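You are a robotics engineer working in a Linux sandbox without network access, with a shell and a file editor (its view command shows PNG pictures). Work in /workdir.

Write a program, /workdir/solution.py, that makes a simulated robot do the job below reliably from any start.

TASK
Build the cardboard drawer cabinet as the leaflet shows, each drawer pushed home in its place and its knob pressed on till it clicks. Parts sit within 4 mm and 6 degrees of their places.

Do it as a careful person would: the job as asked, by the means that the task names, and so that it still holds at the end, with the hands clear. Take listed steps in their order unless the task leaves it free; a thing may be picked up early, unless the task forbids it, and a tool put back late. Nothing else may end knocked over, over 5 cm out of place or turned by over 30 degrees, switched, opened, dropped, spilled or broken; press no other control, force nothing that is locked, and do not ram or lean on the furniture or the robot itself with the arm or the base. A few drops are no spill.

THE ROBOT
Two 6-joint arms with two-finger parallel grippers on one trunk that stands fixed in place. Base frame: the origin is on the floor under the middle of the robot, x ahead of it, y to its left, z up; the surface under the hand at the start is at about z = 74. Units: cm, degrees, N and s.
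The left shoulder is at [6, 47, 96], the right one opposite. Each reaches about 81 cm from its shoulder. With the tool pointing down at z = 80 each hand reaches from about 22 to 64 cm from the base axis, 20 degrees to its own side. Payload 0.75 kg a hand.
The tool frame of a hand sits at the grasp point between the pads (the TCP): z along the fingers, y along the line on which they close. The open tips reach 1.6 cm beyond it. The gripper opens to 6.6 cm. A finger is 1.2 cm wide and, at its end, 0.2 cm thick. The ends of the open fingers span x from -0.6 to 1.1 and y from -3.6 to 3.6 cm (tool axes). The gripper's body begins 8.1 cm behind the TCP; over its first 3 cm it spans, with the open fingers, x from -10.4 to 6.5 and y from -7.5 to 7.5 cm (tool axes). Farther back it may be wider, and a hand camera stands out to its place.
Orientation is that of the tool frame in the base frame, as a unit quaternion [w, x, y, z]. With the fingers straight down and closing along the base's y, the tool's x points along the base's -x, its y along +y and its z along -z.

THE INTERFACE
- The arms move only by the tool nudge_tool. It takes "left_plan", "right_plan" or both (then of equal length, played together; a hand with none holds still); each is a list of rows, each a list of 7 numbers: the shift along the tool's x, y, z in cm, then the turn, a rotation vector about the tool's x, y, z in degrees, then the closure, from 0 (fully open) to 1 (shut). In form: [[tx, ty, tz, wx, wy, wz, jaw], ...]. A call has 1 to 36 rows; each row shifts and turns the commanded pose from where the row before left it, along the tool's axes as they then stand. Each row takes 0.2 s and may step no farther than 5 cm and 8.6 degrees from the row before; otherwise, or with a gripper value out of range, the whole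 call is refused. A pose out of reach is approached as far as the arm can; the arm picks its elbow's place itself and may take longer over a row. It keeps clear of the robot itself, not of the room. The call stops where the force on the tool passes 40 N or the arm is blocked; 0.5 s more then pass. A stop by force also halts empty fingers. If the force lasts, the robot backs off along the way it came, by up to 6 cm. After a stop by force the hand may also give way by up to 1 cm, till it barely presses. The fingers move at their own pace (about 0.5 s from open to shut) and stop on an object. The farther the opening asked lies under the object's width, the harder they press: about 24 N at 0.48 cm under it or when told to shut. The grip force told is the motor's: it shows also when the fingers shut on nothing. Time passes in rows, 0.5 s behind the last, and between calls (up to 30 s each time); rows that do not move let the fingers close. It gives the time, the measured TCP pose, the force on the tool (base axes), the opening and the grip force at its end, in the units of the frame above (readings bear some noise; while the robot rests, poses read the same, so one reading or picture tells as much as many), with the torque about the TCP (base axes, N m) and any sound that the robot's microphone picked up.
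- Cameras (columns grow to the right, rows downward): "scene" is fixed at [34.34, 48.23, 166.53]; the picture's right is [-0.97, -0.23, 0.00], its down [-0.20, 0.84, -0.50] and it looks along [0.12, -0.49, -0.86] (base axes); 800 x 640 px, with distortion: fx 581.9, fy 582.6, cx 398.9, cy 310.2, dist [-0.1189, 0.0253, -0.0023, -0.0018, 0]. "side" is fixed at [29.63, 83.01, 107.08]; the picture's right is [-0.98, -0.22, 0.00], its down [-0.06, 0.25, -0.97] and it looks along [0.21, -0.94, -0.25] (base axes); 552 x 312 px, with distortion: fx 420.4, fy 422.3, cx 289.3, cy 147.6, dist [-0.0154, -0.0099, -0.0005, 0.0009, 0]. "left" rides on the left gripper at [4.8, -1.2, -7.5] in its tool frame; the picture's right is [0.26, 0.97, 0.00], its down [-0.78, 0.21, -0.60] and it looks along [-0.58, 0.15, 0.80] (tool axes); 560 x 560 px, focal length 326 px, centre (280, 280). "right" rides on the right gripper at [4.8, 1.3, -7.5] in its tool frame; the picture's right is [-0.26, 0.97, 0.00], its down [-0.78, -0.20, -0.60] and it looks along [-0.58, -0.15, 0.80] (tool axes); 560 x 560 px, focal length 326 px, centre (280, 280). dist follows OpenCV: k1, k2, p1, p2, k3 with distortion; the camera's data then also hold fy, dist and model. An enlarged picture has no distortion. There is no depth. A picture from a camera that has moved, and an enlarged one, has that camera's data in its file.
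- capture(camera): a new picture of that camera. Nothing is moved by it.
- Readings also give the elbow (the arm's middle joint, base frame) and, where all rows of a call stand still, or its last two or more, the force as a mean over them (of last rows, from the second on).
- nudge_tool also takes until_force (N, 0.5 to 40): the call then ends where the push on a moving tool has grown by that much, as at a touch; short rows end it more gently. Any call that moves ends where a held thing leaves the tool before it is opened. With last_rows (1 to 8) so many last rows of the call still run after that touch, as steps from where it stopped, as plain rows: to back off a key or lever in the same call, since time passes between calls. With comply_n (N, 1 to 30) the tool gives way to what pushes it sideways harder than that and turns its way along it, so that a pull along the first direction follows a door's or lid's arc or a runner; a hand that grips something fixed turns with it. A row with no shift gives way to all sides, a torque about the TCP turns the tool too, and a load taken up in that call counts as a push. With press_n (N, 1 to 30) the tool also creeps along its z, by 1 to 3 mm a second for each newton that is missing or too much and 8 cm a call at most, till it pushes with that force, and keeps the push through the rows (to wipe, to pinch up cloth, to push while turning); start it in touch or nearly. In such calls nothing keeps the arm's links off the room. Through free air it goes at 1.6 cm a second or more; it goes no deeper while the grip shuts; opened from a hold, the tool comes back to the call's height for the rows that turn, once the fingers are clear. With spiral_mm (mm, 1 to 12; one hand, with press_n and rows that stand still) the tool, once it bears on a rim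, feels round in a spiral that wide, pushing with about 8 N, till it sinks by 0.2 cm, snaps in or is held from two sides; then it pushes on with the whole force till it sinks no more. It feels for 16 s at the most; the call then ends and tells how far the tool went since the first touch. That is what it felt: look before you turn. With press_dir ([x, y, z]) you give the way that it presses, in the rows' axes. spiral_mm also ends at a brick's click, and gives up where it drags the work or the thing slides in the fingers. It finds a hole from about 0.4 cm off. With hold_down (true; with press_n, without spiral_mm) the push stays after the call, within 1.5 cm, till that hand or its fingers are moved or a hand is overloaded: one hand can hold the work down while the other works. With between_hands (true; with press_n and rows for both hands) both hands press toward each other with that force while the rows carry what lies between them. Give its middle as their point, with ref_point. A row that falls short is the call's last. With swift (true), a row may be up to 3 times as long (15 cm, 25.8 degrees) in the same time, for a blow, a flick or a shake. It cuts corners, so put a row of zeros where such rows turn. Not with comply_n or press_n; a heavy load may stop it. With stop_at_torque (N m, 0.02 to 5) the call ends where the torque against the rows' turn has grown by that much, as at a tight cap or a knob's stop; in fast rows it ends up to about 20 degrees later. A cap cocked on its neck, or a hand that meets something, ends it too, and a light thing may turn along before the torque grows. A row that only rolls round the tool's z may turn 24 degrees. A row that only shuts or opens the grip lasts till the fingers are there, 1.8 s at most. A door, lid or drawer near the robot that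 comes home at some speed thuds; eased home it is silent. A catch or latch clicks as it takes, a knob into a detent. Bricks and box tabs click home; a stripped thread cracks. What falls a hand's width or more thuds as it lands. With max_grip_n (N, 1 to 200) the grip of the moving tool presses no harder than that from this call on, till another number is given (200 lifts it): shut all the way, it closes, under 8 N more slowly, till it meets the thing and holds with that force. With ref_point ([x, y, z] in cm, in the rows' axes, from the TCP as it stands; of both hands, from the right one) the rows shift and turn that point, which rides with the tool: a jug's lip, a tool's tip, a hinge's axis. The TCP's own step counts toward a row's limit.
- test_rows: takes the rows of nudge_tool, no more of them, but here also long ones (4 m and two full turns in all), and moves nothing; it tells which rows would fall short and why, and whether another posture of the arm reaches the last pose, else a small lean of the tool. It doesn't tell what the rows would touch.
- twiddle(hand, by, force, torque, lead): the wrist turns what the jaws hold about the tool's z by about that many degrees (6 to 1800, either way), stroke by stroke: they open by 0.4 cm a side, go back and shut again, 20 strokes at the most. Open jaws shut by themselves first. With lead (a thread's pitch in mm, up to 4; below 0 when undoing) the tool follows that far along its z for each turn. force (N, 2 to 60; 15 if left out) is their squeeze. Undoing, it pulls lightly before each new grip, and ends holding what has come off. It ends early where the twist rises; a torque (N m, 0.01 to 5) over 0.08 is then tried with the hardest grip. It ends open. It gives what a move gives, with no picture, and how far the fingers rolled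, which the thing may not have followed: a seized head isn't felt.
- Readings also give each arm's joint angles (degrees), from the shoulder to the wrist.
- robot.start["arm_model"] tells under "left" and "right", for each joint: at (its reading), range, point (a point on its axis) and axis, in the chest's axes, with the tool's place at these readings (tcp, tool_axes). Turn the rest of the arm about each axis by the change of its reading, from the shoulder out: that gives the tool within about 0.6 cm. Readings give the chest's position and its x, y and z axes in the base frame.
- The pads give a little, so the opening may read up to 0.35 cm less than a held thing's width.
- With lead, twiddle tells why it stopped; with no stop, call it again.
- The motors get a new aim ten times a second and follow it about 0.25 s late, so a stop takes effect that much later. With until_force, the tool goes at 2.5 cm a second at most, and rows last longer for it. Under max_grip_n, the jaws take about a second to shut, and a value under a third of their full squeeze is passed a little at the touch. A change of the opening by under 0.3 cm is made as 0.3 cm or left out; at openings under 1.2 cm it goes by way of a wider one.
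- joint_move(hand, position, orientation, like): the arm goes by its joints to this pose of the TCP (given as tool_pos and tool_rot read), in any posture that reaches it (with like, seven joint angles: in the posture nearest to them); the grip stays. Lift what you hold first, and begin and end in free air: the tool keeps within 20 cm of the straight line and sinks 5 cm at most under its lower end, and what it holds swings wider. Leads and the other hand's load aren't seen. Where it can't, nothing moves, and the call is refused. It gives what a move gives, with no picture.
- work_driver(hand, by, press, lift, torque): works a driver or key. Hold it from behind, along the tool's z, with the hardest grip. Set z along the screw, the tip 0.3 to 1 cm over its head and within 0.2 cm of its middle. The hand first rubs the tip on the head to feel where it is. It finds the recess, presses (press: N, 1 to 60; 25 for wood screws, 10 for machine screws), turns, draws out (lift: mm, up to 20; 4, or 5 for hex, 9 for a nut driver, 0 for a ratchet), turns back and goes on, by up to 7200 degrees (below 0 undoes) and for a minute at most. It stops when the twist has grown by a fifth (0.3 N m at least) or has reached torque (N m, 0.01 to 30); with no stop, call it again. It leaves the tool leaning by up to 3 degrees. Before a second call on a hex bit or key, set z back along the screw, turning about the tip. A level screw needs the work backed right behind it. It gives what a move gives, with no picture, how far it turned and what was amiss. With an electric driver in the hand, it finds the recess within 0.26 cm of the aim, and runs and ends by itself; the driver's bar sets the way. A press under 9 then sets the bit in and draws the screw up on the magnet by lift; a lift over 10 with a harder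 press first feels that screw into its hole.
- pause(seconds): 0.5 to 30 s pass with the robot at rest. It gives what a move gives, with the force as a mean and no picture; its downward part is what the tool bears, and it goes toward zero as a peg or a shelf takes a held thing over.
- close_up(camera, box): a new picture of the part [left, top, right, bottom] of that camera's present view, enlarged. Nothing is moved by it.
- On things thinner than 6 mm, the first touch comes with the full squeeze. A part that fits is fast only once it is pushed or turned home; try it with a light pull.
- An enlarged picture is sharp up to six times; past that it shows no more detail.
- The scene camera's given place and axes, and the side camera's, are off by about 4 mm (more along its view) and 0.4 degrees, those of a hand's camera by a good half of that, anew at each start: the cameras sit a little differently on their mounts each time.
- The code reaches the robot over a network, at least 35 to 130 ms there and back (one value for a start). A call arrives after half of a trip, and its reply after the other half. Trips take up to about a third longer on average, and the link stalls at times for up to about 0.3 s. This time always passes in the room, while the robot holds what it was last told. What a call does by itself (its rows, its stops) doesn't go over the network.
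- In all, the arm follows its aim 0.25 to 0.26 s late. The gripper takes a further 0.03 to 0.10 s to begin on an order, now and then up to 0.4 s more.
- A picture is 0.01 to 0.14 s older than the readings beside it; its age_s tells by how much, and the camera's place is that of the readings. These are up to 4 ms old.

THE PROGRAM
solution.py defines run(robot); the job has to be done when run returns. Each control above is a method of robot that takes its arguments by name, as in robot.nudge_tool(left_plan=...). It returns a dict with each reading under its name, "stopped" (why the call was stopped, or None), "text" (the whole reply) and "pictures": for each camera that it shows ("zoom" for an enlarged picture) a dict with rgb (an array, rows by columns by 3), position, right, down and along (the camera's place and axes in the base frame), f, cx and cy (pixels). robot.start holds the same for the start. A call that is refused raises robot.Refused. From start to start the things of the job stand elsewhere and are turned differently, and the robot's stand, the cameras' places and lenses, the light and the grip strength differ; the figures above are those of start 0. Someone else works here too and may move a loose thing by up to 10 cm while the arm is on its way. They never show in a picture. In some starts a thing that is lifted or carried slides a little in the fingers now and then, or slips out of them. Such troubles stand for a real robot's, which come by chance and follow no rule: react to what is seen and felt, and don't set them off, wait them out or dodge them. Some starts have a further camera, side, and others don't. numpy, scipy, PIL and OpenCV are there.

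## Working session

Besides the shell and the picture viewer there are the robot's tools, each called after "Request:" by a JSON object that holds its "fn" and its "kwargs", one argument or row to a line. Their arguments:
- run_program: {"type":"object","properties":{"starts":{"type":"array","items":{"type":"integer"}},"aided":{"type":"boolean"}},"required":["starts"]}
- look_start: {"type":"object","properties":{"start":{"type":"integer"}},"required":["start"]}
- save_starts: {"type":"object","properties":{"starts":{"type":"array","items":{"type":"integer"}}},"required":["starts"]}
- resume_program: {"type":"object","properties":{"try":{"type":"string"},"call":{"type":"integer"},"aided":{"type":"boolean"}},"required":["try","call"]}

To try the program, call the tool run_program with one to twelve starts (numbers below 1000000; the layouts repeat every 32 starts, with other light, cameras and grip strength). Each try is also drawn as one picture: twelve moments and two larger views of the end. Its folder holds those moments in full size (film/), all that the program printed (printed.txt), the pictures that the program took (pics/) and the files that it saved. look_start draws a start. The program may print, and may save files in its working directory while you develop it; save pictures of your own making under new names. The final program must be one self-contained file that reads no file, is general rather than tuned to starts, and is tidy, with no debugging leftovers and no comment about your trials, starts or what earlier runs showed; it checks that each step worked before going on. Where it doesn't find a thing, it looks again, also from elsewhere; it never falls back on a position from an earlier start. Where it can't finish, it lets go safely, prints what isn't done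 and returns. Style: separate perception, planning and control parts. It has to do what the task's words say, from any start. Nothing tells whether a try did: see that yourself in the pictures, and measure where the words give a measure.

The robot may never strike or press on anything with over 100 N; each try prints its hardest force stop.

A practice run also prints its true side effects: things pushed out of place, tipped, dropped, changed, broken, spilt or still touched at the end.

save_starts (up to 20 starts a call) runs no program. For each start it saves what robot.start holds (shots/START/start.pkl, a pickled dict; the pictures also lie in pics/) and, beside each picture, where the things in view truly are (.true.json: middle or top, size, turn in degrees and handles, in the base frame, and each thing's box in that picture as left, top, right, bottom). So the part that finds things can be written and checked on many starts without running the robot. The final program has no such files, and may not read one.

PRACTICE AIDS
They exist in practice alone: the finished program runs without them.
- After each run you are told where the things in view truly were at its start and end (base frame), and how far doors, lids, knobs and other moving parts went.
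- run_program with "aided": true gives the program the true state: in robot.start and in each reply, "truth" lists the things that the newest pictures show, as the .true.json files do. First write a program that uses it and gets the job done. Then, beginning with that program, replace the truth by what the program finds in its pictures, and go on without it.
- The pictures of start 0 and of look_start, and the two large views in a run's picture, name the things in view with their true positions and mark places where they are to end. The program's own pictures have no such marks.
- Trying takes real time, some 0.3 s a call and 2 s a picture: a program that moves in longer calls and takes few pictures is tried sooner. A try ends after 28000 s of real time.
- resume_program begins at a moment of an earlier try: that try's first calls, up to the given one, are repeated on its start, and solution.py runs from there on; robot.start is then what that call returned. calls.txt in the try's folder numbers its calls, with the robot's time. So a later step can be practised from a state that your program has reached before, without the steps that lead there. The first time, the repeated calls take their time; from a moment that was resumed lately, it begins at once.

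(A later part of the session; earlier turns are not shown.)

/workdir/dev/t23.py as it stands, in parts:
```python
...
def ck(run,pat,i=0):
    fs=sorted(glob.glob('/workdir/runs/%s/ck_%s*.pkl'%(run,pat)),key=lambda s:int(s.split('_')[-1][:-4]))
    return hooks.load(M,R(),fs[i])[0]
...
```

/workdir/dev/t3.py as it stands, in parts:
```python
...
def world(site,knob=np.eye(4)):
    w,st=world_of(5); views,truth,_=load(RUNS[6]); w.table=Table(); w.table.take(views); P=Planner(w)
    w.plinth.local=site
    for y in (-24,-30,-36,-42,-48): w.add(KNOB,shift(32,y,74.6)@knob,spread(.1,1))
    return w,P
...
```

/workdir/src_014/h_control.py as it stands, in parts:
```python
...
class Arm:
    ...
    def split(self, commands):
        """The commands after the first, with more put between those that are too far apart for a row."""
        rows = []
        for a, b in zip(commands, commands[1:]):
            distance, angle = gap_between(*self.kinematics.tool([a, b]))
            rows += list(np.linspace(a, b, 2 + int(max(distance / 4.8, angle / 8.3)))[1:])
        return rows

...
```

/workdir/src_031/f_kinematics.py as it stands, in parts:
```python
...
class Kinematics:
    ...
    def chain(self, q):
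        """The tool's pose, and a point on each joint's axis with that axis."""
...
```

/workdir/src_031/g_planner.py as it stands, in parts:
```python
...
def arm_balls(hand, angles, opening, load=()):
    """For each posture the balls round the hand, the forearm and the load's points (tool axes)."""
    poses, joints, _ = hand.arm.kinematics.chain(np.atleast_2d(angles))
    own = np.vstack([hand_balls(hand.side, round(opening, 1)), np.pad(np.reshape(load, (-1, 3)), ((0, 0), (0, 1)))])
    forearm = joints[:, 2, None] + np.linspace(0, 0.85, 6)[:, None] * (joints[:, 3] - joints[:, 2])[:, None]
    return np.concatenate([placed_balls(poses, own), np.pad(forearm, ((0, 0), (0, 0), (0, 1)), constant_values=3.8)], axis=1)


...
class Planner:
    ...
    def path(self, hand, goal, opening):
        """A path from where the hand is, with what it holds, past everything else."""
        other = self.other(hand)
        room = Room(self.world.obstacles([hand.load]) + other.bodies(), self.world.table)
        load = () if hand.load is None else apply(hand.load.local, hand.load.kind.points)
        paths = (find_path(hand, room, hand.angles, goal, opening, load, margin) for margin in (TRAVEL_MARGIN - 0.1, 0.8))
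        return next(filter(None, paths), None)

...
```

View /workdir/v/m.png

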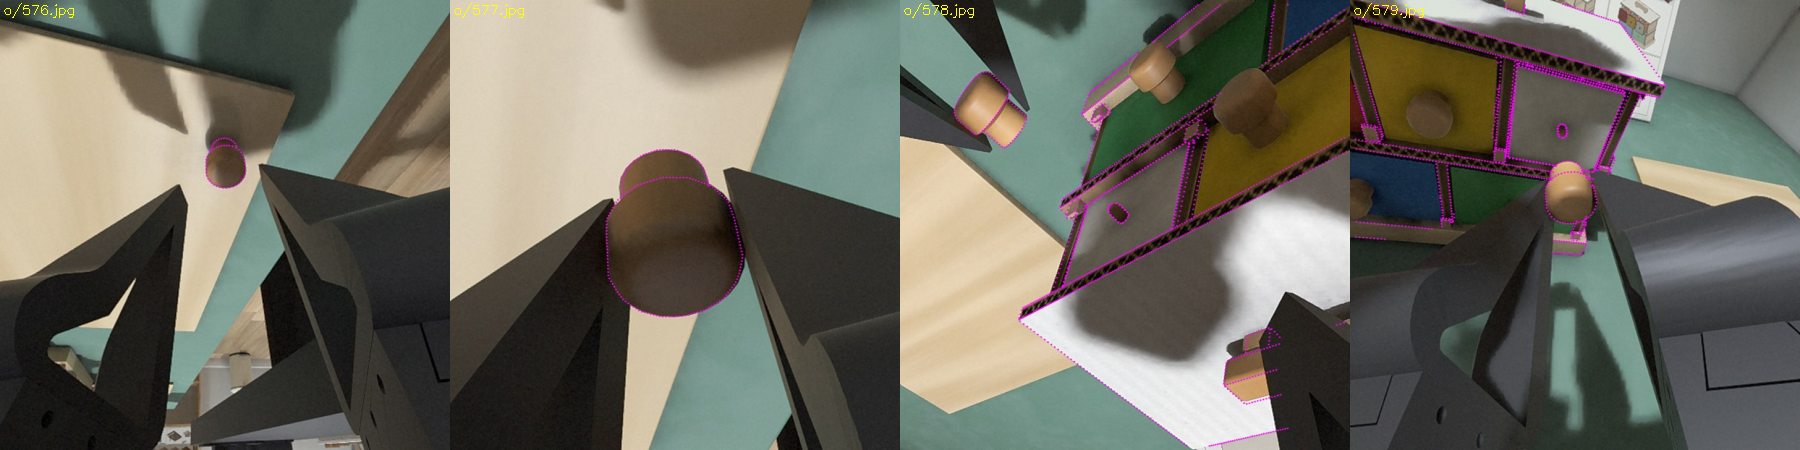

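```bash
cd /workdir; sed -n 1,25p dev/t23.py; cat > dev/t25.py <<'E'
import sys; sys.path[:0]=['src','dev']
from t23 import *
job=ck('031_start5','push_green_drawer_home',0)
h=job.world.hands['right']
for q in ([68.4,28.1,110.1,-63.6,43.8,-47.0],[67,25.5,110.9,-9.4,0,-26.7]):
    q=np.array(q)*M.DEG
    poses,joints,_=h.arm.kinematics.chain(q[None]); print(poses[0].round(2)); print(joints[0].round(1))
    b=M.arm_balls(h,q,2.8)[0]; print(b[-29:].round(1).tolist())
E
OMP_NUM_THREADS=1 python dev/t25.py; grep -h "robot's body" runs/*/log.txt | wc -l;  grep -l "robot's body" runs/*/log.txt
```

```text
import sys,glob,time,math
sys.path.insert(0,'/workdir/dev'); sys.path.insert(0,'/workdir/src')
import l_job as M, numpy as np, hooks, cv2
class R: pass
def ck(run,pat,i=0):
    fs=sorted(glob.glob('/workdir/runs/%s/ck_%s*.pkl'%(run,pat)),key=lambda s:int(s.split('_')[-1][:-4]))
    return hooks.load(M,R(),fs[i])[0]
if __name__=='__main__':
  for run,pat in [a.split(':') for a in sys.argv[1:]]:
    job=ck(run,pat); w=job.world; P=w.plinth
    S=M.sites(w); d=[]
    for T in S:
        if len(d)<40 and not any(a<2.5 and b<12 for a,b in (M.gap_between(T,o) for o in d)): d.append(T)
    print(run,'at',P.pose[:2,3],round(M.heading(P.pose[:3,0])),'cost %.0f'%M.rehearse(w,P.pose,200),len(S),len(d))
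    for T in d[:9]:
        r=job.planner.route_to_rest(P,T,most=1)
        print('   ',T[:2,3],round(M.heading(T[:3,0])),'%.0f'%M.rehearse(w,T,200),hooks.describe(r))
    im=np.repeat((w.table.bare*200).astype(np.uint8)[...,None],3,2)
    for t in w.things: im[w.table.footprint(t.shape,t.pose),2]=255; im[w.table.footprint(t.shape,t.pose),1]=0
    cv2.imwrite('v/tab_%s.png'%run,cv2.resize(im[::-1,::-1],None,fx=2,fy=2,interpolation=0))
[[  0.72  -0.2    0.67  33.86]
 [ -0.27  -0.96   0.01 -10.22]
 [  0.64  -0.19  -0.74  82.46]
 [  0.     0.     0.     1.  ]]
[[  6.  -47.   96. ]
 [  6.  -47.   96. ]
 [ 13.2 -28.9 119.6]
 [ 20.5 -10.3  97.3]
 [ 20.5 -10.3  97.3]
 [ 20.5 -10.3  97.3]]
[[29.7, -13.5, 88.8, 1.1], [27.7, -4.1, 89.9, 2.4], [27.3, -6.4, 89.4, 2.4], [26.8, -8.8, 88.9, 2.4], [26.3, -11.1, 88.5, 2.4], [25.8, -13.4, 88.0, 2.4], [25.3, -15.8, 87.6, 2.4], [29.6, -4.8, 91.5, 2.4], [29.1, -7.1, 91.1, 2.4], [28.6, -9.5, 90.6, 2.4], [28.2, -11.8, 90.2, 2.4], [27.7, -14.2, 89.7, 2.4], [27.2, -16.5, 89.3, 2.4], [25.2, -10.3, 92.1, 3.6], [22.8, -10.3, 94.7, 4.0], [20.5, -10.3, 97.3, 4.6], [21.6, -8.9, 88.9, 2.4], [21.0, -7.4, 86.9, 2.4], [20.6, -9.3, 86.6, 2.4], [20.1, -6.8, 84.9, 2.4], [19.7, -8.7, 84.5, 2.4], [31.9, -12.9, 91.7, 1.9], [30.2, -12.5, 91.2, 1.6], [13.2, -28.9, 119.6, 3.8], [14.4, -25.8, 115.8, 3.8], [15.7, -22.6, 112.0, 3.8], [16.9, -19.4, 108.2, 3.8], [18.2, -16.3, 104.4, 3.8], [19.4, -13.1, 100.6, 3.8]]
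[[ 0.31 -0.91  0.27 26.62]
 [-0.77 -0.08  0.63  1.59]
 [-0.56 -0.41 -0.72 84.33]
 [ 0.    0.    0.    1.  ]]
[[  6.  -47.   96. ]
 [  6.  -47.   96. ]
 [ 13.2 -30.1 120.5]
 [ 21.2 -11.1  98.8]
 [ 21.2 -11.1  98.8]
 [ 21.2 -11.1  98.8]]
[[22.6, -4.9, 87.5, 1.1], [29.2, -3.0, 94.5, 2.4], [27.0, -3.2, 93.5, 2.4], [24.8, -3.4, 92.5, 2.4], [22.5, -3.6, 91.5, 2.4], [20.3, -3.8, 90.5, 2.4], [18.1, -3.9, 89.5, 2.4], [30.0, -5.0, 93.0, 2.4], [27.8, -5.2, 92.0, 2.4], [25.6, -5.4, 91.0, 2.4], [23.3, -5.6, 90.0, 2.4], [21.1, -5.8, 89.0, 2.4], [18.9, -5.9, 88.0, 2.4], [23.1, -6.7, 93.7, 3.6], [22.2, -8.9, 96.3, 4.0], [21.2, -11.1, 98.8, 4.6], [21.6, -2.8, 96.5, 2.4], [22.1, -0.4, 97.3, 2.4], [20.3, -0.6, 96.5, 2.4], [21.7, 1.8, 97.8, 2.4], [19.9, 1.6, 97.0, 2.4], [24.9, -7.8, 86.8, 1.9], [24.2, -7.0, 88.3, 1.6], [13.2, -30.1, 120.5, 3.8], [14.5, -26.9, 116.8, 3.8], [15.9, -23.6, 113.1, 3.8], [17.3, -20.4, 109.4, 3.8], [18.7, -17.2, 105.7, 3.8], [20.0, -13.9, 102.0, 3.8]]
61
runs/017_start14/log.txt
runs/017_start5/log.txt
runs/025_start6/log.txt
runs/031_start5/log.txt
```

```bash
cd /workdir; cat > dev/t25.py <<'E'
import sys,re; sys.path[:0]=['src','dev']
from t23 import *
job=ck('031_start5','push_green_drawer_home',0)
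for run in '017_start14 017_start5 025_start6 031_start5'.split():
    L=open('runs/%s/log.txt'%run).read().split('\n'); mv={int(l.split()[0]):l for l in open('runs/%s/moves.txt'%run) if l.split()[0].isdigit()}
    seen=set()
    for i,l in enumerate(L):
        if "robot's body" in l:
            nxt=next((x for x in L[i:] if 'call=' in x),None)
            c=int(re.search(r'call=(\d+)',nxt).group(1)); side=l.split()[1]
            c=max(k for k in mv if k<=c and mv[k].split()[1]==side)
            q=np.array([float(x) for x in re.search(r' q \[(.*?)\]',mv[c]).group(1).split()])
            if tuple((q/5).round()) in seen: continue
            seen.add(tuple((q/5).round()))
            b=M.arm_balls(job.world.hands[side],q*M.DEG,2.8)[0]; cl=np.maximum(b[:,0]-16.5,b[:,2]-83.5)-b[:,3]; k=cl.argmin()
            print(run,c,side,q,b[k].round(1),cl[k].round(1),l[-38:])
E
OMP_NUM_THREADS=1 python dev/t25.py; grep -h "out of reach" runs/031_*/log.txt | sed 's/.*(row [0-9]*: //; s/; short.*//' | sort | uniq -c
```

```text
     16 the arm can't take that pose from this posture
     51 the arm would meet the robot's bodyTraceback (most recent call last):
  File "/workdir/dev/t25.py", line 5, in <module>
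    L=open('runs/%s/log.txt'%run).read().split('\n'); mv={int(l.split()[0]):l for l in open('runs/%s/moves.txt'%run) if l.split()[0].isdigit()}
                                                                                       ~~~~^^^^^^^^^^^^^^^^^^^^^^^^^
FileNotFoundError: [Errno 2] No such file or directory: 'runs/017_start14/moves.txt'
```

```bash
cd /workdir; sed -i "s/'017_start14 017_start5 025_start6 031_start5'/'025_start6 031_start5'/" dev/t25.py; OMP_NUM_THREADS=1 python dev/t25.py; cat > dev/t26.py <<'E'
# least platform clearance reached without complaint
import sys,re,glob; sys.path[:0]=['src','dev']
from t23 import *
job=ck('031_start5','push_green_drawer_home',0); out=[]
for f in glob.glob('runs/031_*/moves.txt'):
    for l in open(f):
        side=l.split()[1]; q=np.array([float(x) for x in re.search(r' q \[(.*?)\]',l).group(1).split()])
        b=M.arm_balls(job.world.hands[side],q*M.DEG,2.8)[0]; cl=np.maximum(b[:,0]-16.5,b[:,2]-83.5)-b[:,3]; k=cl.argmin()
        if cl[k]<2.5: out.append((round(cl[k],1),f[5:16],side,b[k].round(0).tolist(),k-len(b)))
seen=set()
for o in sorted(out):
    if str(o[1:]) not in seen and len(seen)<16: print(o)
    seen.add(str(o[1:]))
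print(len(out))
E
OMP_NUM_THREADS=1 python dev/t26.py
```

```text
025_start6 1585 right [ 60.9  39.4  97.4 -68.9  42.  -68.4] [27.5 -8.4 93.5  4.6] 6.4 body; short by 1.1 cm and 1.0 degrees)
031_start5 654 right [ 68.4  28.1 110.2 -63.6  43.8 -47. ] [19.7 -8.8 84.5  2.4] 0.8 body; short by 0.7 cm and 7.0 degrees)
031_start5 1078 right [ 71.5  46.8  87.2 -38.7  75.1 -43.3] [19.8 -2.6 78.5  2.4] 0.9 body; short by 1.2 cm and 0.0 degrees)
031_start5 1349 right [ 72.5  45.2  86.9 -51.1  74.3 -67.3] [19.6 -5.7 80.7  2.4] 0.7 body; short by 0.3 cm and 6.0 degrees)
031_start5 1355 right [ 72.6  45.2  87.  -51.3  74.1 -67.3] [19.6 -5.7 80.6  2.4] 0.7 body; short by 0.2 cm and 5.0 degrees)
(np.float64(-0.2), '031_start12', 'right', [21.0, -1.0, 88.0, 5.0], np.int64(-14))
(np.float64(-0.2), '031_start5/', 'right', [19.0, -9.0, 88.0, 5.0], np.int64(-14))
(np.float64(-0.1), '031_start17', 'right', [20.0, -1.0, 87.0, 4.0], np.int64(-15))
(np.float64(-0.1), '031_start5/', 'right', [18.0, -9.0, 88.0, 5.0], np.int64(-14))
(np.float64(0.0), '031_start19', 'right', [20.0, -2.0, 88.0, 4.0], np.int64(-15))
(np.float64(0.0), '031_start5/', 'right', [15.0, -6.0, 88.0, 5.0], np.int64(-14))
(np.float64(0.1), '031_start0/', 'right', [19.0, -9.0, 88.0, 5.0], np.int64(-14))
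(np.float64(0.1), '031_start14', 'left', [17.0, 2.0, 88.0, 5.0], np.int64(-14))
(np.float64(0.1), '031_start17', 'right', [19.0, -13.0, 88.0, 5.0], np.int64(-14))
(np.float64(0.1), '031_start17', 'right', [20.0, -1.0, 88.0, 4.0], np.int64(-15))
(np.float64(0.1), '031_start19', 'right', [21.0, -8.0, 88.0, 5.0], np.int64(-14))
(np.float64(0.1), '031_start5/', 'right', [19.0, -6.0, 88.0, 5.0], np.int64(-14))
(np.float64(0.2), '031_start14', 'right', [21.0, 5.0, 88.0, 5.0], np.int64(-14))
(np.float64(0.2), '031_start17', 'right', [20.0, -13.0, 88.0, 5.0], np.int64(-14))
(np.float64(0.2), '031_start20', 'right', [18.0, 1.0, 88.0, 5.0], np.int64(-14))
(np.float64(0.2), '031_start5/', 'right', [14.0, -6.0, 88.0, 5.0], np.int64(-14))
1567
```

```bash
cd /workdir; ls; wc -l src/*.py; cat dev/stub.py; cat dev/ed.py
```

```text
dev
mont.py
pics
rect_leaf.py
runs
shots
solution.py
src
src_014
src_024
src_025
src_031
start0
v
   236 src/a_geometry.py
   260 src/b_parts.py
   279 src/c_edges.py
   290 src/d_belief.py
   261 src/e1_search.py
   199 src/e2_eyes.py
   113 src/e_search.py
    94 src/f_kinematics.py
    94 src/g2_site.py
   457 src/g_planner.py
   184 src/h_control.py
   118 src/i_motion.py
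   146 src/j_scout.py
   349 src/k2_fitting.py
   138 src/k_skills.py
   144 src/l_job.py
  3362 total
import sys
sys.path[:0]=['/workdir/src','/workdir/dev']
import l_job as M, hooks
def run(robot):
    hooks.run(M,robot,advances=40,limit=7800)
def sub(f,a,b,n=1):
    f=f if f.startswith('/') else '/workdir/src/'+f
    s=open(f).read(); assert a in s,(f,a); open(f,'w').write(s.replace(a,b,n))
def cut(f,a,b,new=''):
    f=f if f.startswith('/') else '/workdir/src/'+f
    s=open(f).read(); i=s.index(a); j=len(s) if b is None else s.index(b,i); open(f,'w').write(s[:i]+new+s[j:])
```

```bash
cd /workdir; cat src/l_job.py
```

```text
from k2_fitting import *  # dev

# =============================================================================
# The job
# =============================================================================

ATTEMPTS, TOUCH_UPS = 14, 6


@dataclass
class Task:
    name: str
    action: object
    touch_up: bool = False


class Job:
    def __init__(self, robot):
        link = self.link = Link(robot)
        world = self.world = World(link.arms, robot.start)
        world.table = Table()
        self.eyes, self.planner = Eyes(link, world), Planner(world)
        self.motion = Motion(world, self.planner)
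        self.scout = Scout(world, self.eyes, self.planner, self.motion)
        self.skills = Skills(world, self.eyes, self.planner, self.motion, self.scout)
        self.shunned, self.tries = [], collections.Counter()
        self.surveyed, self.tows, self.site, self.checked = False, 0, None, False

    def survey(self):
        self.scout.survey()
        self.surveyed = True

    def carry(self, thing, plan):
        """Follows the route that plan() gives, planned anew after each step, up to its last stroke, which it returns."""
        for _ in range(8):
            route = plan()
            if route is None:
                thing.misses += thing.loose
                raise Setback(f"there is no way to move the {thing.kind.name}")
            action, strokes = route[0].action, route[0].strokes
            if action == "fit":
                return strokes[0]
            with self.blaming(strokes[-1].grasp):
                if action == "pick":
                    self.skills.pick(thing, *strokes)
                elif action == "hand over":
                    self.skills.hand_over(thing, *strokes)
                else:
                    self.skills.put_down(thing, strokes[0])
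            if action == "pick" and not thing.certain:
                self.skills.tell_direction(strokes[0].hand)
        raise Setback(f"the {thing.kind.name} gets nowhere")

    @contextlib.contextmanager
    def blaming(self, grasp):
        """If what is done within fails, the grasp is less likely to be chosen again."""
        self.shunned.append(grasp)
        yield
        self.shunned.pop()

    def set_plinth(self):
        plinth = self.world.plinth
        if plinth.loose and self.tows < 2 and (tow := choose_tow(self.world)):
            self.skills.tow(plinth, *tow)
            self.tows += 1
        site = choose_site(self.world, self.planner)
        if site is None:
            raise Setback("there is no room to build in")
        if not plinth.loose or gap_between(site, plinth.pose)[0] > 1e-3:
            self.skills.put_down(plinth, self.carry(plinth, lambda: self.planner.route_to_rest(plinth, site, self.shunned)))
        self.site = site

    def part_for(self, place):
        """The part that is in a hand already, else the nearest one that can be brought to the place."""
        world = self.world
        self.skills.empty_hands(but=place.kind)
        if world.held():
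            return world.held()[0]
        if not world.loose(place.kind):
            self.scout.hunt(place.kind)
        parts = sorted(world.loose(place.kind), key=lambda thing: np.linalg.norm(thing.middle - world.plinth.middle))
        return next((thing for thing in parts[:-1] if self.planner.route_to_place(thing, place, self.shunned)), parts[-1])

    def fill(self, place):
        thing = self.part_for(place)
        stroke = self.carry(thing, lambda: self.planner.route_to_place(thing, place, self.shunned))
        with self.blaming(stroke.hand.grasp):
            self.skills.fit(thing, place, stroke)

    def check(self):
        self.skills.look_over()
        self.checked = True

    def tasks(self):
        """What is still to be done as things now stand, the most pressing first."""
        world, skills, tasks = self.world, self.skills, []
        if not self.surveyed:
            return [Task("find the parts", self.survey), Task("build the cabinet", None)]
        if self.site is None or (not world.built() and gap_between(self.site, world.plinth.pose)[0] > 3):
            tasks.append(Task("set out the plinth", self.set_plinth))
        empty = [place for place in LEAFLET if world.part_at(place.name) is None]
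        for thing in () if world.held() else world.built():
            if thing.kind in DRAWERS.values() and protrusion(thing) > 0.22:
                tasks.append(Task(f"push the {thing.place.name} home", functools.partial(skills.push_home, thing), True))
        allowed = MOST_RACKING if world.held() else 0.25 if not empty else 0.35 if empty[0].kind is DRAWERS["blue"] else 0.55
        if world.racking() > allowed:
            name = f"straighten the cabinet for the {empty[0].name}" if empty else "straighten the cabinet"
            tasks.insert(len(tasks) * (world.racking() < 0.55), Task(name, functools.partial(skills.straighten, world.part_at("roof")), True))
        tasks += [Task(f"fit the {place.name}", functools.partial(self.fill, place)) for place in empty]
        return tasks if self.checked else tasks + [Task("check the cabinet", self.check, True)]

    def work(self):
        """Does one task after the other. A touch-up that keeps failing is left; any other task that does ends the work."""
        while task := next((task for task in self.tasks() if not task.touch_up or self.tries[task.name] < TOUCH_UPS), None):
            if self.tries[task.name] == ATTEMPTS:
                break
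            self.attempt(task.name, task.action)

    def attempt(self, name, action):
        self.tries[name] += 1
        self.checked = False
        try:
            if self.surveyed:
                self.scout.make_sure()
            action()
        except (Setback, self.link.robot.Refused) as setback:
            print(f"Could not {name} this time: {setback}")

    def wind_up(self):
        """Leaves the hands empty and clear, and says what is not done."""
        for hand in self.world.hands.values():
            with contextlib.suppress(Setback):
                if hand.load is not None:
                    self.skills.set_aside(hand)
            with contextlib.suppress(Setback):
                self.motion.park(hand)
        undone = [task.name for task in self.tasks()]
        print("Not done: " + ", ".join(undone) if undone else "The cabinet is built.")


def run(robot):
    job = Job(robot)
    job.work()
    job.wind_up()
```

```bash
cd /workdir; cat src/k_skills.py src/k2_fitting.py
```

```text
from j_scout import *  # dev

# =============================================================================
# Control, part 4: picking, handing over and putting down, by sight
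# =============================================================================


class Handling:
    def __init__(self, world, eyes, planner, motion, scout):
        self.world, self.eyes, self.planner, self.motion, self.scout = world, eyes, planner, motion, scout

    def measure_load(self, hand, views):
        return self.eyes.measure(views, hand.load, grip_doubt(hand.load, 0.5, 9, 2))

    def study_load(self, hand, cameras=()):
        """Measures how the part now lies in the fingers, and makes sure that it is there."""
        thing = hand.load
        thing.loosen(grip_doubt(thing, 0.08, 1.0, 0.4))
        if self.measure_load(hand, self.eyes.shots([hand.side, *cameras], [thing])):
            return
        views, believed = self.eyes.shots([hand.side, *self.eyes.fixed], [thing]), self.world.belief.save()
        for swing in (0, 25, -25, 50, -50, 75, -75):
            thing.local = pose(FINGERTIP) @ turn(Y, swing) @ pose(-FINGERTIP) @ thing.local
            if self.measure_load(hand, views):
                return
            self.world.belief.restore(believed)
        if hand.slack < 0.1:
            self.world.forget(thing)
        raise Setback(f"the {thing.kind.name} is not to be seen in the {hand.side} hand")

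    def close_on(self, hand, thing, grasp):
        """Shuts the fingers on the part, which is the hand's load from then on."""
        self.motion.grip(hand, 0.0, max_grip_n=grasp.squeeze)
        met = hand.arm.opening
        if not grasp.width - 0.3 < met < grasp.width + 0.3:
            self.motion.grip(hand, max(grasp.opening, min(met + 0.8, FULL_OPENING)))
            self.back_off(hand)
            raise Setback(f"the {hand.side} hand shut to {met:.1f} cm on the {thing.kind.name}")
        off = step_between(hand.pose, thing.pose @ grasp.pose)
        thing.reset(hand, moved(np.eye(4), off * [1, 0, 1, 0, 1, 0]) @ inverse(grasp.pose), np.zeros((6, 6)))
        thing.loosen(grip_doubt(thing, 0.15, 1.2))
        hand.load, hand.grasp, hand.slack = thing, grasp, max(met - 0.9, 0.4 * met)
        hand.arm.friction.upset()

    def let_go(self, hand):
        hand.load = None
        self.motion.grip(hand, hand.grasp.opening)
        hand.arm.friction.upset()

    def back_off(self, hand, distance=HOVER):
        self.motion.glide(hand, hand.pose @ shift(z=-distance), free=False)

    def take_hold(self, thing, stroke):
        """Brings the hand to the grasp, looking again on the way, and shuts it. Returns the stroke as it has turned out."""
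        hand, grasp, world = stroke.hand, stroke.grasp, self.world
        self.motion.make_room(stroke, apply(inverse(grasp.pose), thing.kind.points))
        self.motion.go(hand, stroke.angles[0], grasp.opening)
        for before, distance, within in ((HOVER - 0.1, 2.5, 0.15), (2.5, 0.0, 0.12)):
            neighbours = [other for other in self.scout.around(thing.middle, 8) if other is not thing]
            self.scout.review([self.eyes.shoot(hand.side)], [thing, *neighbours[:3]])
            shifted, turned = gap_between(stroke.part @ grasp.pose, thing.pose @ grasp.pose)
            stroke = next(picks(hand, thing.kind, thing.pose, world.obstacles([thing]), world.table, [grasp]), None)
            if thing.misses or stroke is None or shifted > 1.5 or turned > 15:
                self.back_off(hand, HOVER - before)
                raise Setback(f"the {thing.kind.name} does not lie as it seemed to")
            self.motion.reach(hand, thing.pose @ grasp.pose @ shift(z=-distance), within)
        self.close_on(hand, thing, grasp)
        return stroke

    def pick(self, thing, stroke):
        hand, lift = stroke.hand, self.take_hold(thing, stroke).lift + 0.5 * (thing.kind is PLINTH)
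        self.motion.glide(hand, lifted(hand.pose, lift * Z), pace=0.25)
        self.study_load(hand)

    def tow(self, thing, stroke, T):
        """Slides a part over the table to T."""
        hand, start = self.take_hold(thing, stroke).hand, thing.pose
        self.motion.glide(hand, lifted(hand.pose, (T - start)[:3, 3] * [1, 1, 0]), pace=0.15, free=False)
        self.motion.relax(hand)
        self.leave_on_table(hand, lifted(T, (thing.pose - T)[:3, 3] * [1, 1, 0]))

    def tell_direction(self, hand):
        """Shows a part that may be the wrong way round to the scene camera."""
        self.motion.park(self.planner.other(hand))
        angles = self.planner.showing(hand, "scene")
        if angles is not None:
            self.motion.go(hand, angles)
            self.study_load(hand, ["scene"])

    def hand_over(self, thing, giving, taking):
        giver, taker, grasp = giving.hand, taking.hand, taking.grasp
        self.motion.go(giver, giving.angles[1])
        self.study_load(giver, ["scene"])
        waiting = taker.arm.kinematics.nearest(thing.pose @ grasp.pose @ shift(z=-HOVER - 1), taking.angles[0])
        if not np.isfinite(strain(taker, waiting)):
            raise Setback(f"the {thing.kind.name} has moved in the fingers")
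        self.motion.go(taker, waiting, grasp.opening)
        for distance, within in ((3.0, 0.15), (0.0, 0.1)):
            if not self.measure_load(giver, [self.eyes.shoot(taker.side)]):
                raise Setback(f"the {taker.side} hand does not see the {thing.kind.name}")
            self.motion.reach(taker, thing.pose @ grasp.pose @ shift(z=-distance), within)
        self.close_on(taker, thing, grasp)
        self.let_go(giver)
        self.back_off(giver, HOVER + 1)
        self.study_load(taker, [giver.side])
        self.motion.park(giver)

    def put_down(self, thing, stroke):
        hand = stroke.hand
        self.motion.make_room(stroke, apply(thing.local, thing.kind.points))
        self.motion.go(hand, stroke.angles[2])
        self.study_load(hand, self.eyes.fixed)
        T = stroke.part @ inverse(thing.local)
        self.motion.reach(hand, lifted(T, (0, 0, 1.2)), 0.2)
        self.motion.glide(hand, lifted(T, (0, 0, -0.25)), pace=0.1, free=False)
        self.leave_on_table(hand, stroke.part)

    def leave_on_table(self, hand, T):
        thing = hand.load
        self.let_go(hand)
        thing.reset(None, T, resting_doubt(thing.kind, T, 0.4, 2.5, 0.02, 0.1))
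        self.back_off(hand)
        self.scout.review(self.eyes.shots([hand.side, "scene"], [thing]), [thing])

    def empty_hands(self, but=None):
        for hand in self.world.hands.values():
            if hand.load is not None and hand.load.kind is not but:
                self.set_aside(hand)

    def set_aside(self, hand):
        """Puts what the hand holds on a free piece of the table, if need be on its edge."""
        thing, obstacles = hand.load, self.world.obstacles([hand.load])
        held = replace(hand.grasp, pose=inverse(thing.local))
        for steady in (True, False):
            step = self.planner.put_down(thing.kind, hand, held, hand, held, obstacles, steady)
            if step is not None:
                return self.put_down(thing, step.strokes[0])
        raise Setback(f"there is nowhere to put the {thing.kind.name}")
from k_skills import *  # dev

# =============================================================================
# Control, part 5: fitting the parts into the cabinet
# =============================================================================

# How far (x, y, z, degrees) a part can be from its place and yet be seated. A drawer may still have to be pushed home.
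SEATED = {BACK: (0.36, 1.0, 0.36, 6.5), WALL: (0.36, 0.65, 0.36, 4.5), DECK: (0.4, 0.45, 0.33, 4.0), ROOF: (0.8, 1.3, 0.28, 4.0)}
SEATED |= {kind: (0.4, 5.4, 0.38, 4.5) for kind in DRAWERS.values()}
HOLDING_FORCE, PRESSING_FORCES = 14.0, (3, 5, 7, 9, 11, 13, 15)
FEELING_SPOTS = [0.07 * math.sqrt(n) * rotation(Y * n * 137.5 * DEG) @ X for n in range(12)]
MOST_RACKING = 0.9


class Insertion:
    """A held part on its way into its place. Points are shifts from that place, in its host's axes."""

    def __init__(self, thing, place, host, stroke, cameras):
        self.thing, self.place, self.host, self.stroke, self.cameras = thing, place, host, stroke, cameras
        self.hand, self.landmarks, self.spots = stroke.hand, None, itertools.cycle(FEELING_SPOTS)
        self.look, self.gate, self.release = np.array(stroke.entry[1:])
        self.way = np.rint(unit(self.release - self.gate))
        ahead = apply(stroke.part, thing.kind.points) @ self.way
        self.front = thing.kind.points[ahead > ahead.max() - 0.5].mean(0)

    @property
    def direction(self):
        return self.host.pose[:3, :3] @ self.way

    @property
    def gauge(self):
        """What counts when aiming: where the part's leading end is across the way."""
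        return gauge(apply(self.thing.local, self.front), np.clip(0.7 * self.thing.shape.radius, 1.5, 6), self.direction @ self.hand.pose[:3, :3])

    def tool_at(self, point):
        return self.host.pose @ pose(point) @ self.stroke.part @ inverse(self.thing.local)

    def miss(self, point):
        """The shift that would bring the part's leading end to the point."""
        return point + apply(self.stroke.part - inverse(self.host.pose) @ self.thing.pose, self.front)

    def across(self, shift):
        return shift - (shift @ self.way) * self.way

    def short_of(self, point):
        """How far the part, or one end of it, is still short of the point."""
        points = self.thing.kind.points
        return np.max((apply(pose(point) @ self.stroke.part, points) - apply(inverse(self.host.pose) @ self.thing.pose, points)) @ self.way)


class Skills(Handling):
    def look_at_work(self, cameras, *things):
        """New views of the things, with the cabinet's frame measured in them."""
        world = self.world
        views = self.eyes.shots(cameras, things)
        found = [self.eyes.measure(views, world.plinth, shifting_leeway(world.plinth))]
        found += [self.eyes.measure(views, part, leeway_of(part)) for part in world.frame()]
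        if found[0] is False and not any(found):
            world.plinth.misses += 1
            raise Setback("the cabinet is not where it was")
        return views

    def has_given_way(self, landmarks):
        return np.linalg.norm(self.world.landmarks() - landmarks, axis=1).max() > 0.55

    def compare(self, hand, host, cameras, slide=0.04, swing=0.5):
        """Measures the held part and what it goes onto in the same pictures."""
        hand.load.loosen(grip_doubt(hand.load, slide, swing, 0.4 * swing))
        views = self.look_at_work(cameras, hand.load, host)
        if host.kind in DRAWERS.values():
            self.eyes.measure(views, host, leeway_of(host))
        if not self.measure_load(hand, views):
            self.study_load(hand)

    def post_watcher(self, stroke, thing, T):
        """Brings the other hand to where it sees a part at T, at the stroke's end; returns the cameras to work with."""
        watcher = self.planner.other(stroke.hand)
        angles = self.planner.watching(watcher, stroke, thing, T)
        if angles is not None and (np.abs(angles - watcher.angles).max() < DEG or self.motion.try_to_go(watcher, angles, FULL_OPENING)):
            return [watcher.side, stroke.hand.side]
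        self.motion.park(watcher)
        return [stroke.hand.side, *self.eyes.fixed]

    def line_up(self, thing, place, stroke):
        """Brings the part before its place, on a stroke for the way that it really lies in the fingers."""
        hand, world, host = stroke.hand, self.world, self.world.host_of(place)
        for _ in range(3):
            self.motion.go(hand, stroke.angles[0])
            cameras = self.post_watcher(stroke, thing, host.pose @ pose(stroke.entry[2]) @ stroke.part)
            thing.certain = thing.kind not in (DECK, ROOF, *DRAWERS.values())
            self.compare(hand, host, cameras + self.eyes.fixed, 0.1, 1.2)
            thing.certain = True
            held = replace(hand.grasp, pose=inverse(thing.local))
            strokes = list(itertools.islice(fittings(hand, place, host.pose, world.obstacles([thing]), world.table, [held]), 12))
            if not strokes:
                break
            stroke = min(strokes, key=lambda stroke: stroke.cost + 3 * np.abs(stroke.angles[0] - hand.angles).max())
            distance, angle = gap_between(hand.pose, hand.arm.kinematics.tool(stroke.angles[0]))
            if distance < 2.5 and angle < 12:
                return Insertion(thing, place, host, stroke, cameras)
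        raise Setback(f"the {thing.kind.name} does not go in as it is held")

    def aim(self, insertion, point, within=0.07):
        """Brings the part to a point in free air, and looks again as long as that takes more than a small correction."""
        hand = insertion.hand
        for _ in range(3):
            self.compare(hand, insertion.host, insertion.cameras)
            T, front = insertion.tool_at(point()), apply(insertion.thing.local, insertion.front)
            astray = np.linalg.norm(np.cross(apply(T, front) - apply(hand.pose, front), insertion.direction))
            self.motion.reach(hand, T, within, insertion.gauge)
            if astray < 4 * within:
                break
        insertion.landmarks = self.world.landmarks()

    def advance(self, insertion, point):
        """Moves the part, sideways first, on to a point, touching as it may, and measures where it has got to."""
        sideways = insertion.across(insertion.miss(point))
        first = [insertion.tool_at(point - 0.8 * (insertion.miss(point) - sideways))] if np.linalg.norm(sideways) > 0.15 else []
        self.motion.glide(insertion.hand, *first, insertion.tool_at(point), pace=0.12, free=False)
        self.world.jostle([insertion.host])
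        self.compare(insertion.hand, insertion.host, insertion.cameras + ["scene"], 0.12, 2.0)

    def work_in(self, insertion, point, slack=0.3, tries=3):
        """Advances the part to a point. Where it is caught, it is eased back toward its way and a little beyond.
        Returns whether it got there without shoving the cabinet."""
        ease = np.zeros(3)
        for n in range(tries):
            self.advance(insertion, point + ease + 0.2 * n * insertion.way)
            if self.has_given_way(insertion.landmarks):
                break
            if insertion.miss(point) @ insertion.way < slack:
                return True
            ease = np.clip(ease + 0.6 * insertion.across(insertion.miss(point)), -0.35, 0.35)
        return False

    def lean_of_back(self):
        """How far the back's top edge stands off its line."""
        back = self.world.part_at("back")
        corners = apply(back.local, back.shape.vertices)
        return Y * (corners[corners[:, 2] > UPPER_FLOOR, 1].mean() - BACK_LINE)

    def lower(self, insertion):
        """Sets a wall or the back into its slot. Once well between the rails, it sinks home by itself when let go."""
        gate, release = insertion.gate, insertion.release
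        self.aim(insertion, lambda: gate)
        if not self.work_in(insertion, gate - 1.05 * Z, 0.35):
            return False
        self.work_in(insertion, release - 0.12 * Z, 0.4, 2)
        return insertion.short_of(release) < gate[2] - 0.7

    def cover(self, insertion):
        """Sets the deck or the roof on the walls. The roof first catches the back's top edge and then sets it upright."""
        gate, release, is_roof = insertion.gate, insertion.release, insertion.thing.kind is ROOF
        self.aim(insertion, lambda: gate + is_roof * self.lean_of_back())
        if not self.work_in(insertion, gate - 0.95 * Z + is_roof * self.lean_of_back()):
            return False
        self.work_in(insertion, release - 0.12 * Z, 0.3, 2)
        return insertion.short_of(release) < 0.45

    def slide(self, insertion):
        """Guides a drawer between its rails, a little above the floor, and sets it down part of the way in."""
        gate, release = insertion.gate, insertion.release
        self.aim(insertion, lambda: gate)
        self.aim(insertion, lambda: gate + (0, 1.0, -0.1))
        if not all(self.work_in(insertion, gate + (0, depth, -0.15)) for depth in (2.0, 2.9, 4.2)):
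            return False
        self.advance(insertion, release + 0.15 * Z)
        return insertion.short_of(release) < 1.2

    def press(self, insertion):
        """Puts a knob on its peg and, with the cabinet held down, presses it till it snaps home."""
        hand, link = insertion.hand, insertion.hand.arm.link
        snaps = link.snaps
        if not any(self.offer(insertion, next(insertion.spots)) or link.snaps > snaps for _ in range(4)):
            return False
        if link.snaps == snaps:
            with self.holding_down(insertion), self.motion.pushing(hand, apply(insertion.thing.local, insertion.front)) as push:
                for force in PRESSING_FORCES:
                    if not push(force * insertion.direction) or link.snaps > snaps:
                        break
            insertion.cameras = self.post_watcher(insertion.stroke, insertion.thing, insertion.thing.pose) if link.snaps == snaps else [hand.side]
        return link.snaps > snaps

    def offer(self, insertion, spot):
        """Creeps up to the peg with a knob, off the line by the spot; returns whether the knob went on.
        The steps are short because the waist lags behind the other joints."""
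        hand, start = insertion.hand, insertion.gate + spot - 0.3 * Y
        self.aim(insertion, lambda: start, 0.05)
        for depth in (-1.2, -1.05, -0.93, -0.83):
            self.motion.glide(hand, insertion.tool_at(spot + depth * Y), pace=0.1)
        self.motion.reach(hand, insertion.tool_at(spot - 0.83 * Y), 0.05, insertion.gauge)
        for depth in (-0.74, -0.65, -0.54):
            self.motion.glide(hand, insertion.tool_at(spot + depth * Y), pace=0.1, free=False)
        self.advance(insertion, -0.36 * Y - insertion.across(insertion.miss(np.zeros(3))))
        if insertion.short_of(insertion.release) < PEG_LENGTH - 0.13:
            return True
        self.motion.glide(hand, insertion.tool_at(start), pace=0.12, free=False)
        return False

    @contextlib.contextmanager
    def holding_down(self, insertion):
        """Lets the other hand's shut fingers press on the front of the roof."""
        hand, roof = self.planner.other(insertion.hand), self.world.part_at("roof")
        stroke = self.planner.holding(hand, roof, insertion.stroke, insertion.thing.middle)
        if stroke is None or not self.motion.try_to_go(hand, stroke.angles[0], 0.0):
            raise Setback("the cabinet cannot be held down")
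        self.look_at_work([hand.side], roof)
        T = roof.pose @ stroke.grasp.pose
        self.motion.glide(hand, lifted(T, 1.0 * Z))
        self.motion.glide(hand, lifted(T, -0.3 * Z), pace=0.1, free=False)
        try:
            with self.motion.pushing(hand, FINGERTIP) as push:
                if not all(push(-share * HOLDING_FORCE * Z) for share in (0.4, 1.0)):
                    raise Setback("the hand does not stay on the roof")
                yield
        finally:
            self.motion.glide(hand, lifted(hand.pose, 1.5 * Z), hand.arm.kinematics.tool(stroke.angles[0]), free=False)

    def withdraw(self, insertion):
        """Takes the part straight back out."""
        hand, inside = insertion.hand, (insertion.release - insertion.gate) @ insertion.way - insertion.short_of(insertion.release)
        self.motion.glide(hand, lifted(hand.pose, -(max(inside, 0) + 0.5) * insertion.direction), pace=0.15, free=False)

    def leave(self, insertion):
        insertion.thing.detach(insertion.host, np.zeros((6, 6)))
        self.let_go(insertion.hand)
        self.back_off(insertion.hand)

    def fit(self, thing, place, stroke):
        insertion = self.line_up(thing, place, stroke)
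        hand, look, gate = insertion.hand, insertion.look, insertion.gate
        insert = {WALL: self.lower, BACK: self.lower, DECK: self.cover, ROOF: self.cover, KNOB: self.press}.get(thing.kind, self.slide)
        for _ in range(3):
            self.motion.glide(hand, insertion.tool_at(look), insertion.tool_at((look + gate) / 2))
            try:
                if insert(insertion):
                    break
            except Setback:
                self.withdraw(insertion)
                raise
            self.withdraw(insertion)
            if self.world.racking() > MOST_RACKING:
                raise Setback(f"the {thing.kind.name} racks the cabinet")
        else:
            raise Setback(f"the {thing.kind.name} does not go in")
        self.leave(insertion)
        self.inspect(thing, place, insertion.stroke.part, insertion.cameras)

    def inspect(self, thing, place, T, cameras):
        """Measures a part that was let go in the cabinet. It counts as built if it lies at T, or is a drawer on its way there."""
        world, host, middle = self.world, self.world.host_of(place), pose(thing.shape.middle)
        thing.place = None
        world.jostle([host])
        thing.reset(host, shift(y=((thing.local - T) @ middle)[1, 3]) @ T, carried(spread(0.12, 1.5), inverse(middle)))
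        leeway = carried(spread(0.6, 7), inverse(middle))
        found = self.eyes.measure(self.look_at_work(cameras + self.eyes.fixed, thing, host), thing, leeway)
        off = np.abs([*((thing.local - T) @ middle)[:3, 3], gap_between(T, thing.local)[1]])
        if thing.kind in SEATED and not (found and np.all(off < SEATED[thing.kind])):
            thing.detach(None, leeway / 9)
            thing.misses = 0 if found else 1
            raise Setback(f"the {place.name} does not sit in its place")
        thing.place, thing.firm = place, thing.kind in (WALL, KNOB)
        if thing.firm:
            thing.reset(host, T, np.zeros((6, 6)))
        world.rebuild()

    def push_home(self, drawer):
        """Pushes a drawer's front, with a fingertip on either side of its peg, till it is home and no farther."""
        world, place, host, short = self.world, drawer.place, drawer.parent, max(-offset_of(drawer)[1], 0.6)
        pushing = replace(place, entries=[[(0, -short - 3.5, 1.0), (0, -short - 2, 0), (0, -short - 1, 0), (0, 0, 0)]])
        options = [next(fittings(hand, pushing, host.pose, world.obstacles([drawer]), world.table, PUSHES), None) for hand in world.hands.values()]
        stroke = min(filter(None, options), key=lambda stroke: stroke.cost + np.abs(stroke.angles[0] - stroke.hand.angles).max(), default=None)
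        if stroke is None:
            raise Setback(f"no hand can push the {place.name} home")
        hand = stroke.hand

        def tool_at(point):
            return host.pose @ pose(point) @ place.pose @ stroke.grasp.pose

        def still_out():
            if not self.eyes.measure(self.look_at_work(cameras, drawer, host), drawer, leeway_of(drawer)):
                raise Setback(f"the {place.name} is not to be seen")
            return protrusion(drawer)

        self.motion.go(hand, stroke.angles[0], stroke.grasp.opening)
        cameras = self.post_watcher(stroke, drawer, drawer.pose)
        for point in pushing.entries[0][1:3]:
            still_out()
            self.motion.reach(hand, tool_at(point), 0.12)
        T, landmarks = tool_at(-0.55 * Y), world.landmarks()
        for _ in range(5):
            self.motion.glide(hand, T, pace=0.12, free=False)
            touched = (inverse(host.pose) @ hand.pose @ inverse(stroke.grasp.pose) - place.pose)[1, 3]
            drawer.local = shift(y=max(min(touched, 0) - offset_of(drawer)[1], 0)) @ drawer.local
            world.jostle([drawer])
            left = still_out()
            if left < 0.13 or self.has_given_way(landmarks):
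                break
            T = lifted(hand.pose, (left - 0.03) * host.pose[:3, 1])
        self.back_off(hand)
        self.inspect(drawer, place, place.pose, cameras)

    def straighten(self, roof):
        """Takes the roof by its handle and shifts it to its place, which also sets the back upright."""
        world, place = self.world, roof.place
        self.empty_hands()
        handles = [grasp for grasp in ROOF.grasps if grasp.pose[2, 3] > 2]
        options = [next(picks(hand, ROOF, roof.pose, world.obstacles([roof]), world.table, handles), None) for hand in world.hands.values()]
        stroke = min(filter(None, options), key=lambda stroke: stroke.cost, default=None)
        if stroke is None:
            raise Setback("no hand can take the roof's handle")
        hand, grasp = stroke.hand, stroke.grasp
        self.motion.go(hand, stroke.angles[0], grasp.opening)
        cameras = self.post_watcher(stroke, roof, roof.pose)
        for distance in (2.5, 0.0):
            self.look_at_work(cameras, roof)
            self.motion.reach(hand, roof.pose @ grasp.pose @ shift(z=-distance), 0.12)
        self.close_on(hand, roof, grasp)
        roof.place = None
        insertion = Insertion(roof, place, world.plinth, replace(stroke, part=place.pose, entry=place.entries[0]), cameras)
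        self.compare(hand, world.plinth, cameras, 0.1, 1.2)
        ease = 0.12 * Z
        for _ in range(4):
            self.advance(insertion, insertion.release + ease)
            miss = insertion.across(insertion.miss(insertion.release))
            if np.linalg.norm(miss) < 0.16:
                break
            ease = np.clip(ease + 0.8 * miss, -0.9, 0.9)
        self.motion.relax(hand)
        self.leave(insertion)
        self.inspect(roof, place, place.pose, cameras)

    def look_over(self):
        """Measures the frame and the drawers once more, from afar and from the front."""
        world, plinth = self.world, self.world.plinth
        drawers = [thing for thing in world.built() if thing.kind in DRAWERS.values()]
        unseen = world.frame() + drawers
        self.scout.clear_view()
        world.jostle(drawers)
        for hand in world.hands.values():
            toward = heading(-plinth.pose[:3, 1]) + (-50 if hand.side == "left" else 50)
            angles = self.planner.viewpoint(hand, apply(plinth.pose, (0, -3, 8)), 28, (toward - 15, toward, toward + 15), (30, 40, 50))
            cameras = [hand.side] if angles is not None and self.motion.try_to_go(hand, angles) else []
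            views = self.look_at_work(cameras + self.eyes.fixed, plinth, *world.frame())
            found = {thing: self.eyes.measure(views, thing, 2 * leeway_of(thing)) for thing in world.frame() + drawers}
            unseen = [thing for thing in unseen if found[thing] is False]
            self.motion.park(hand)
        if unseen:
            raise Setback(f"the {unseen[0].place.name} is not in its place")
```

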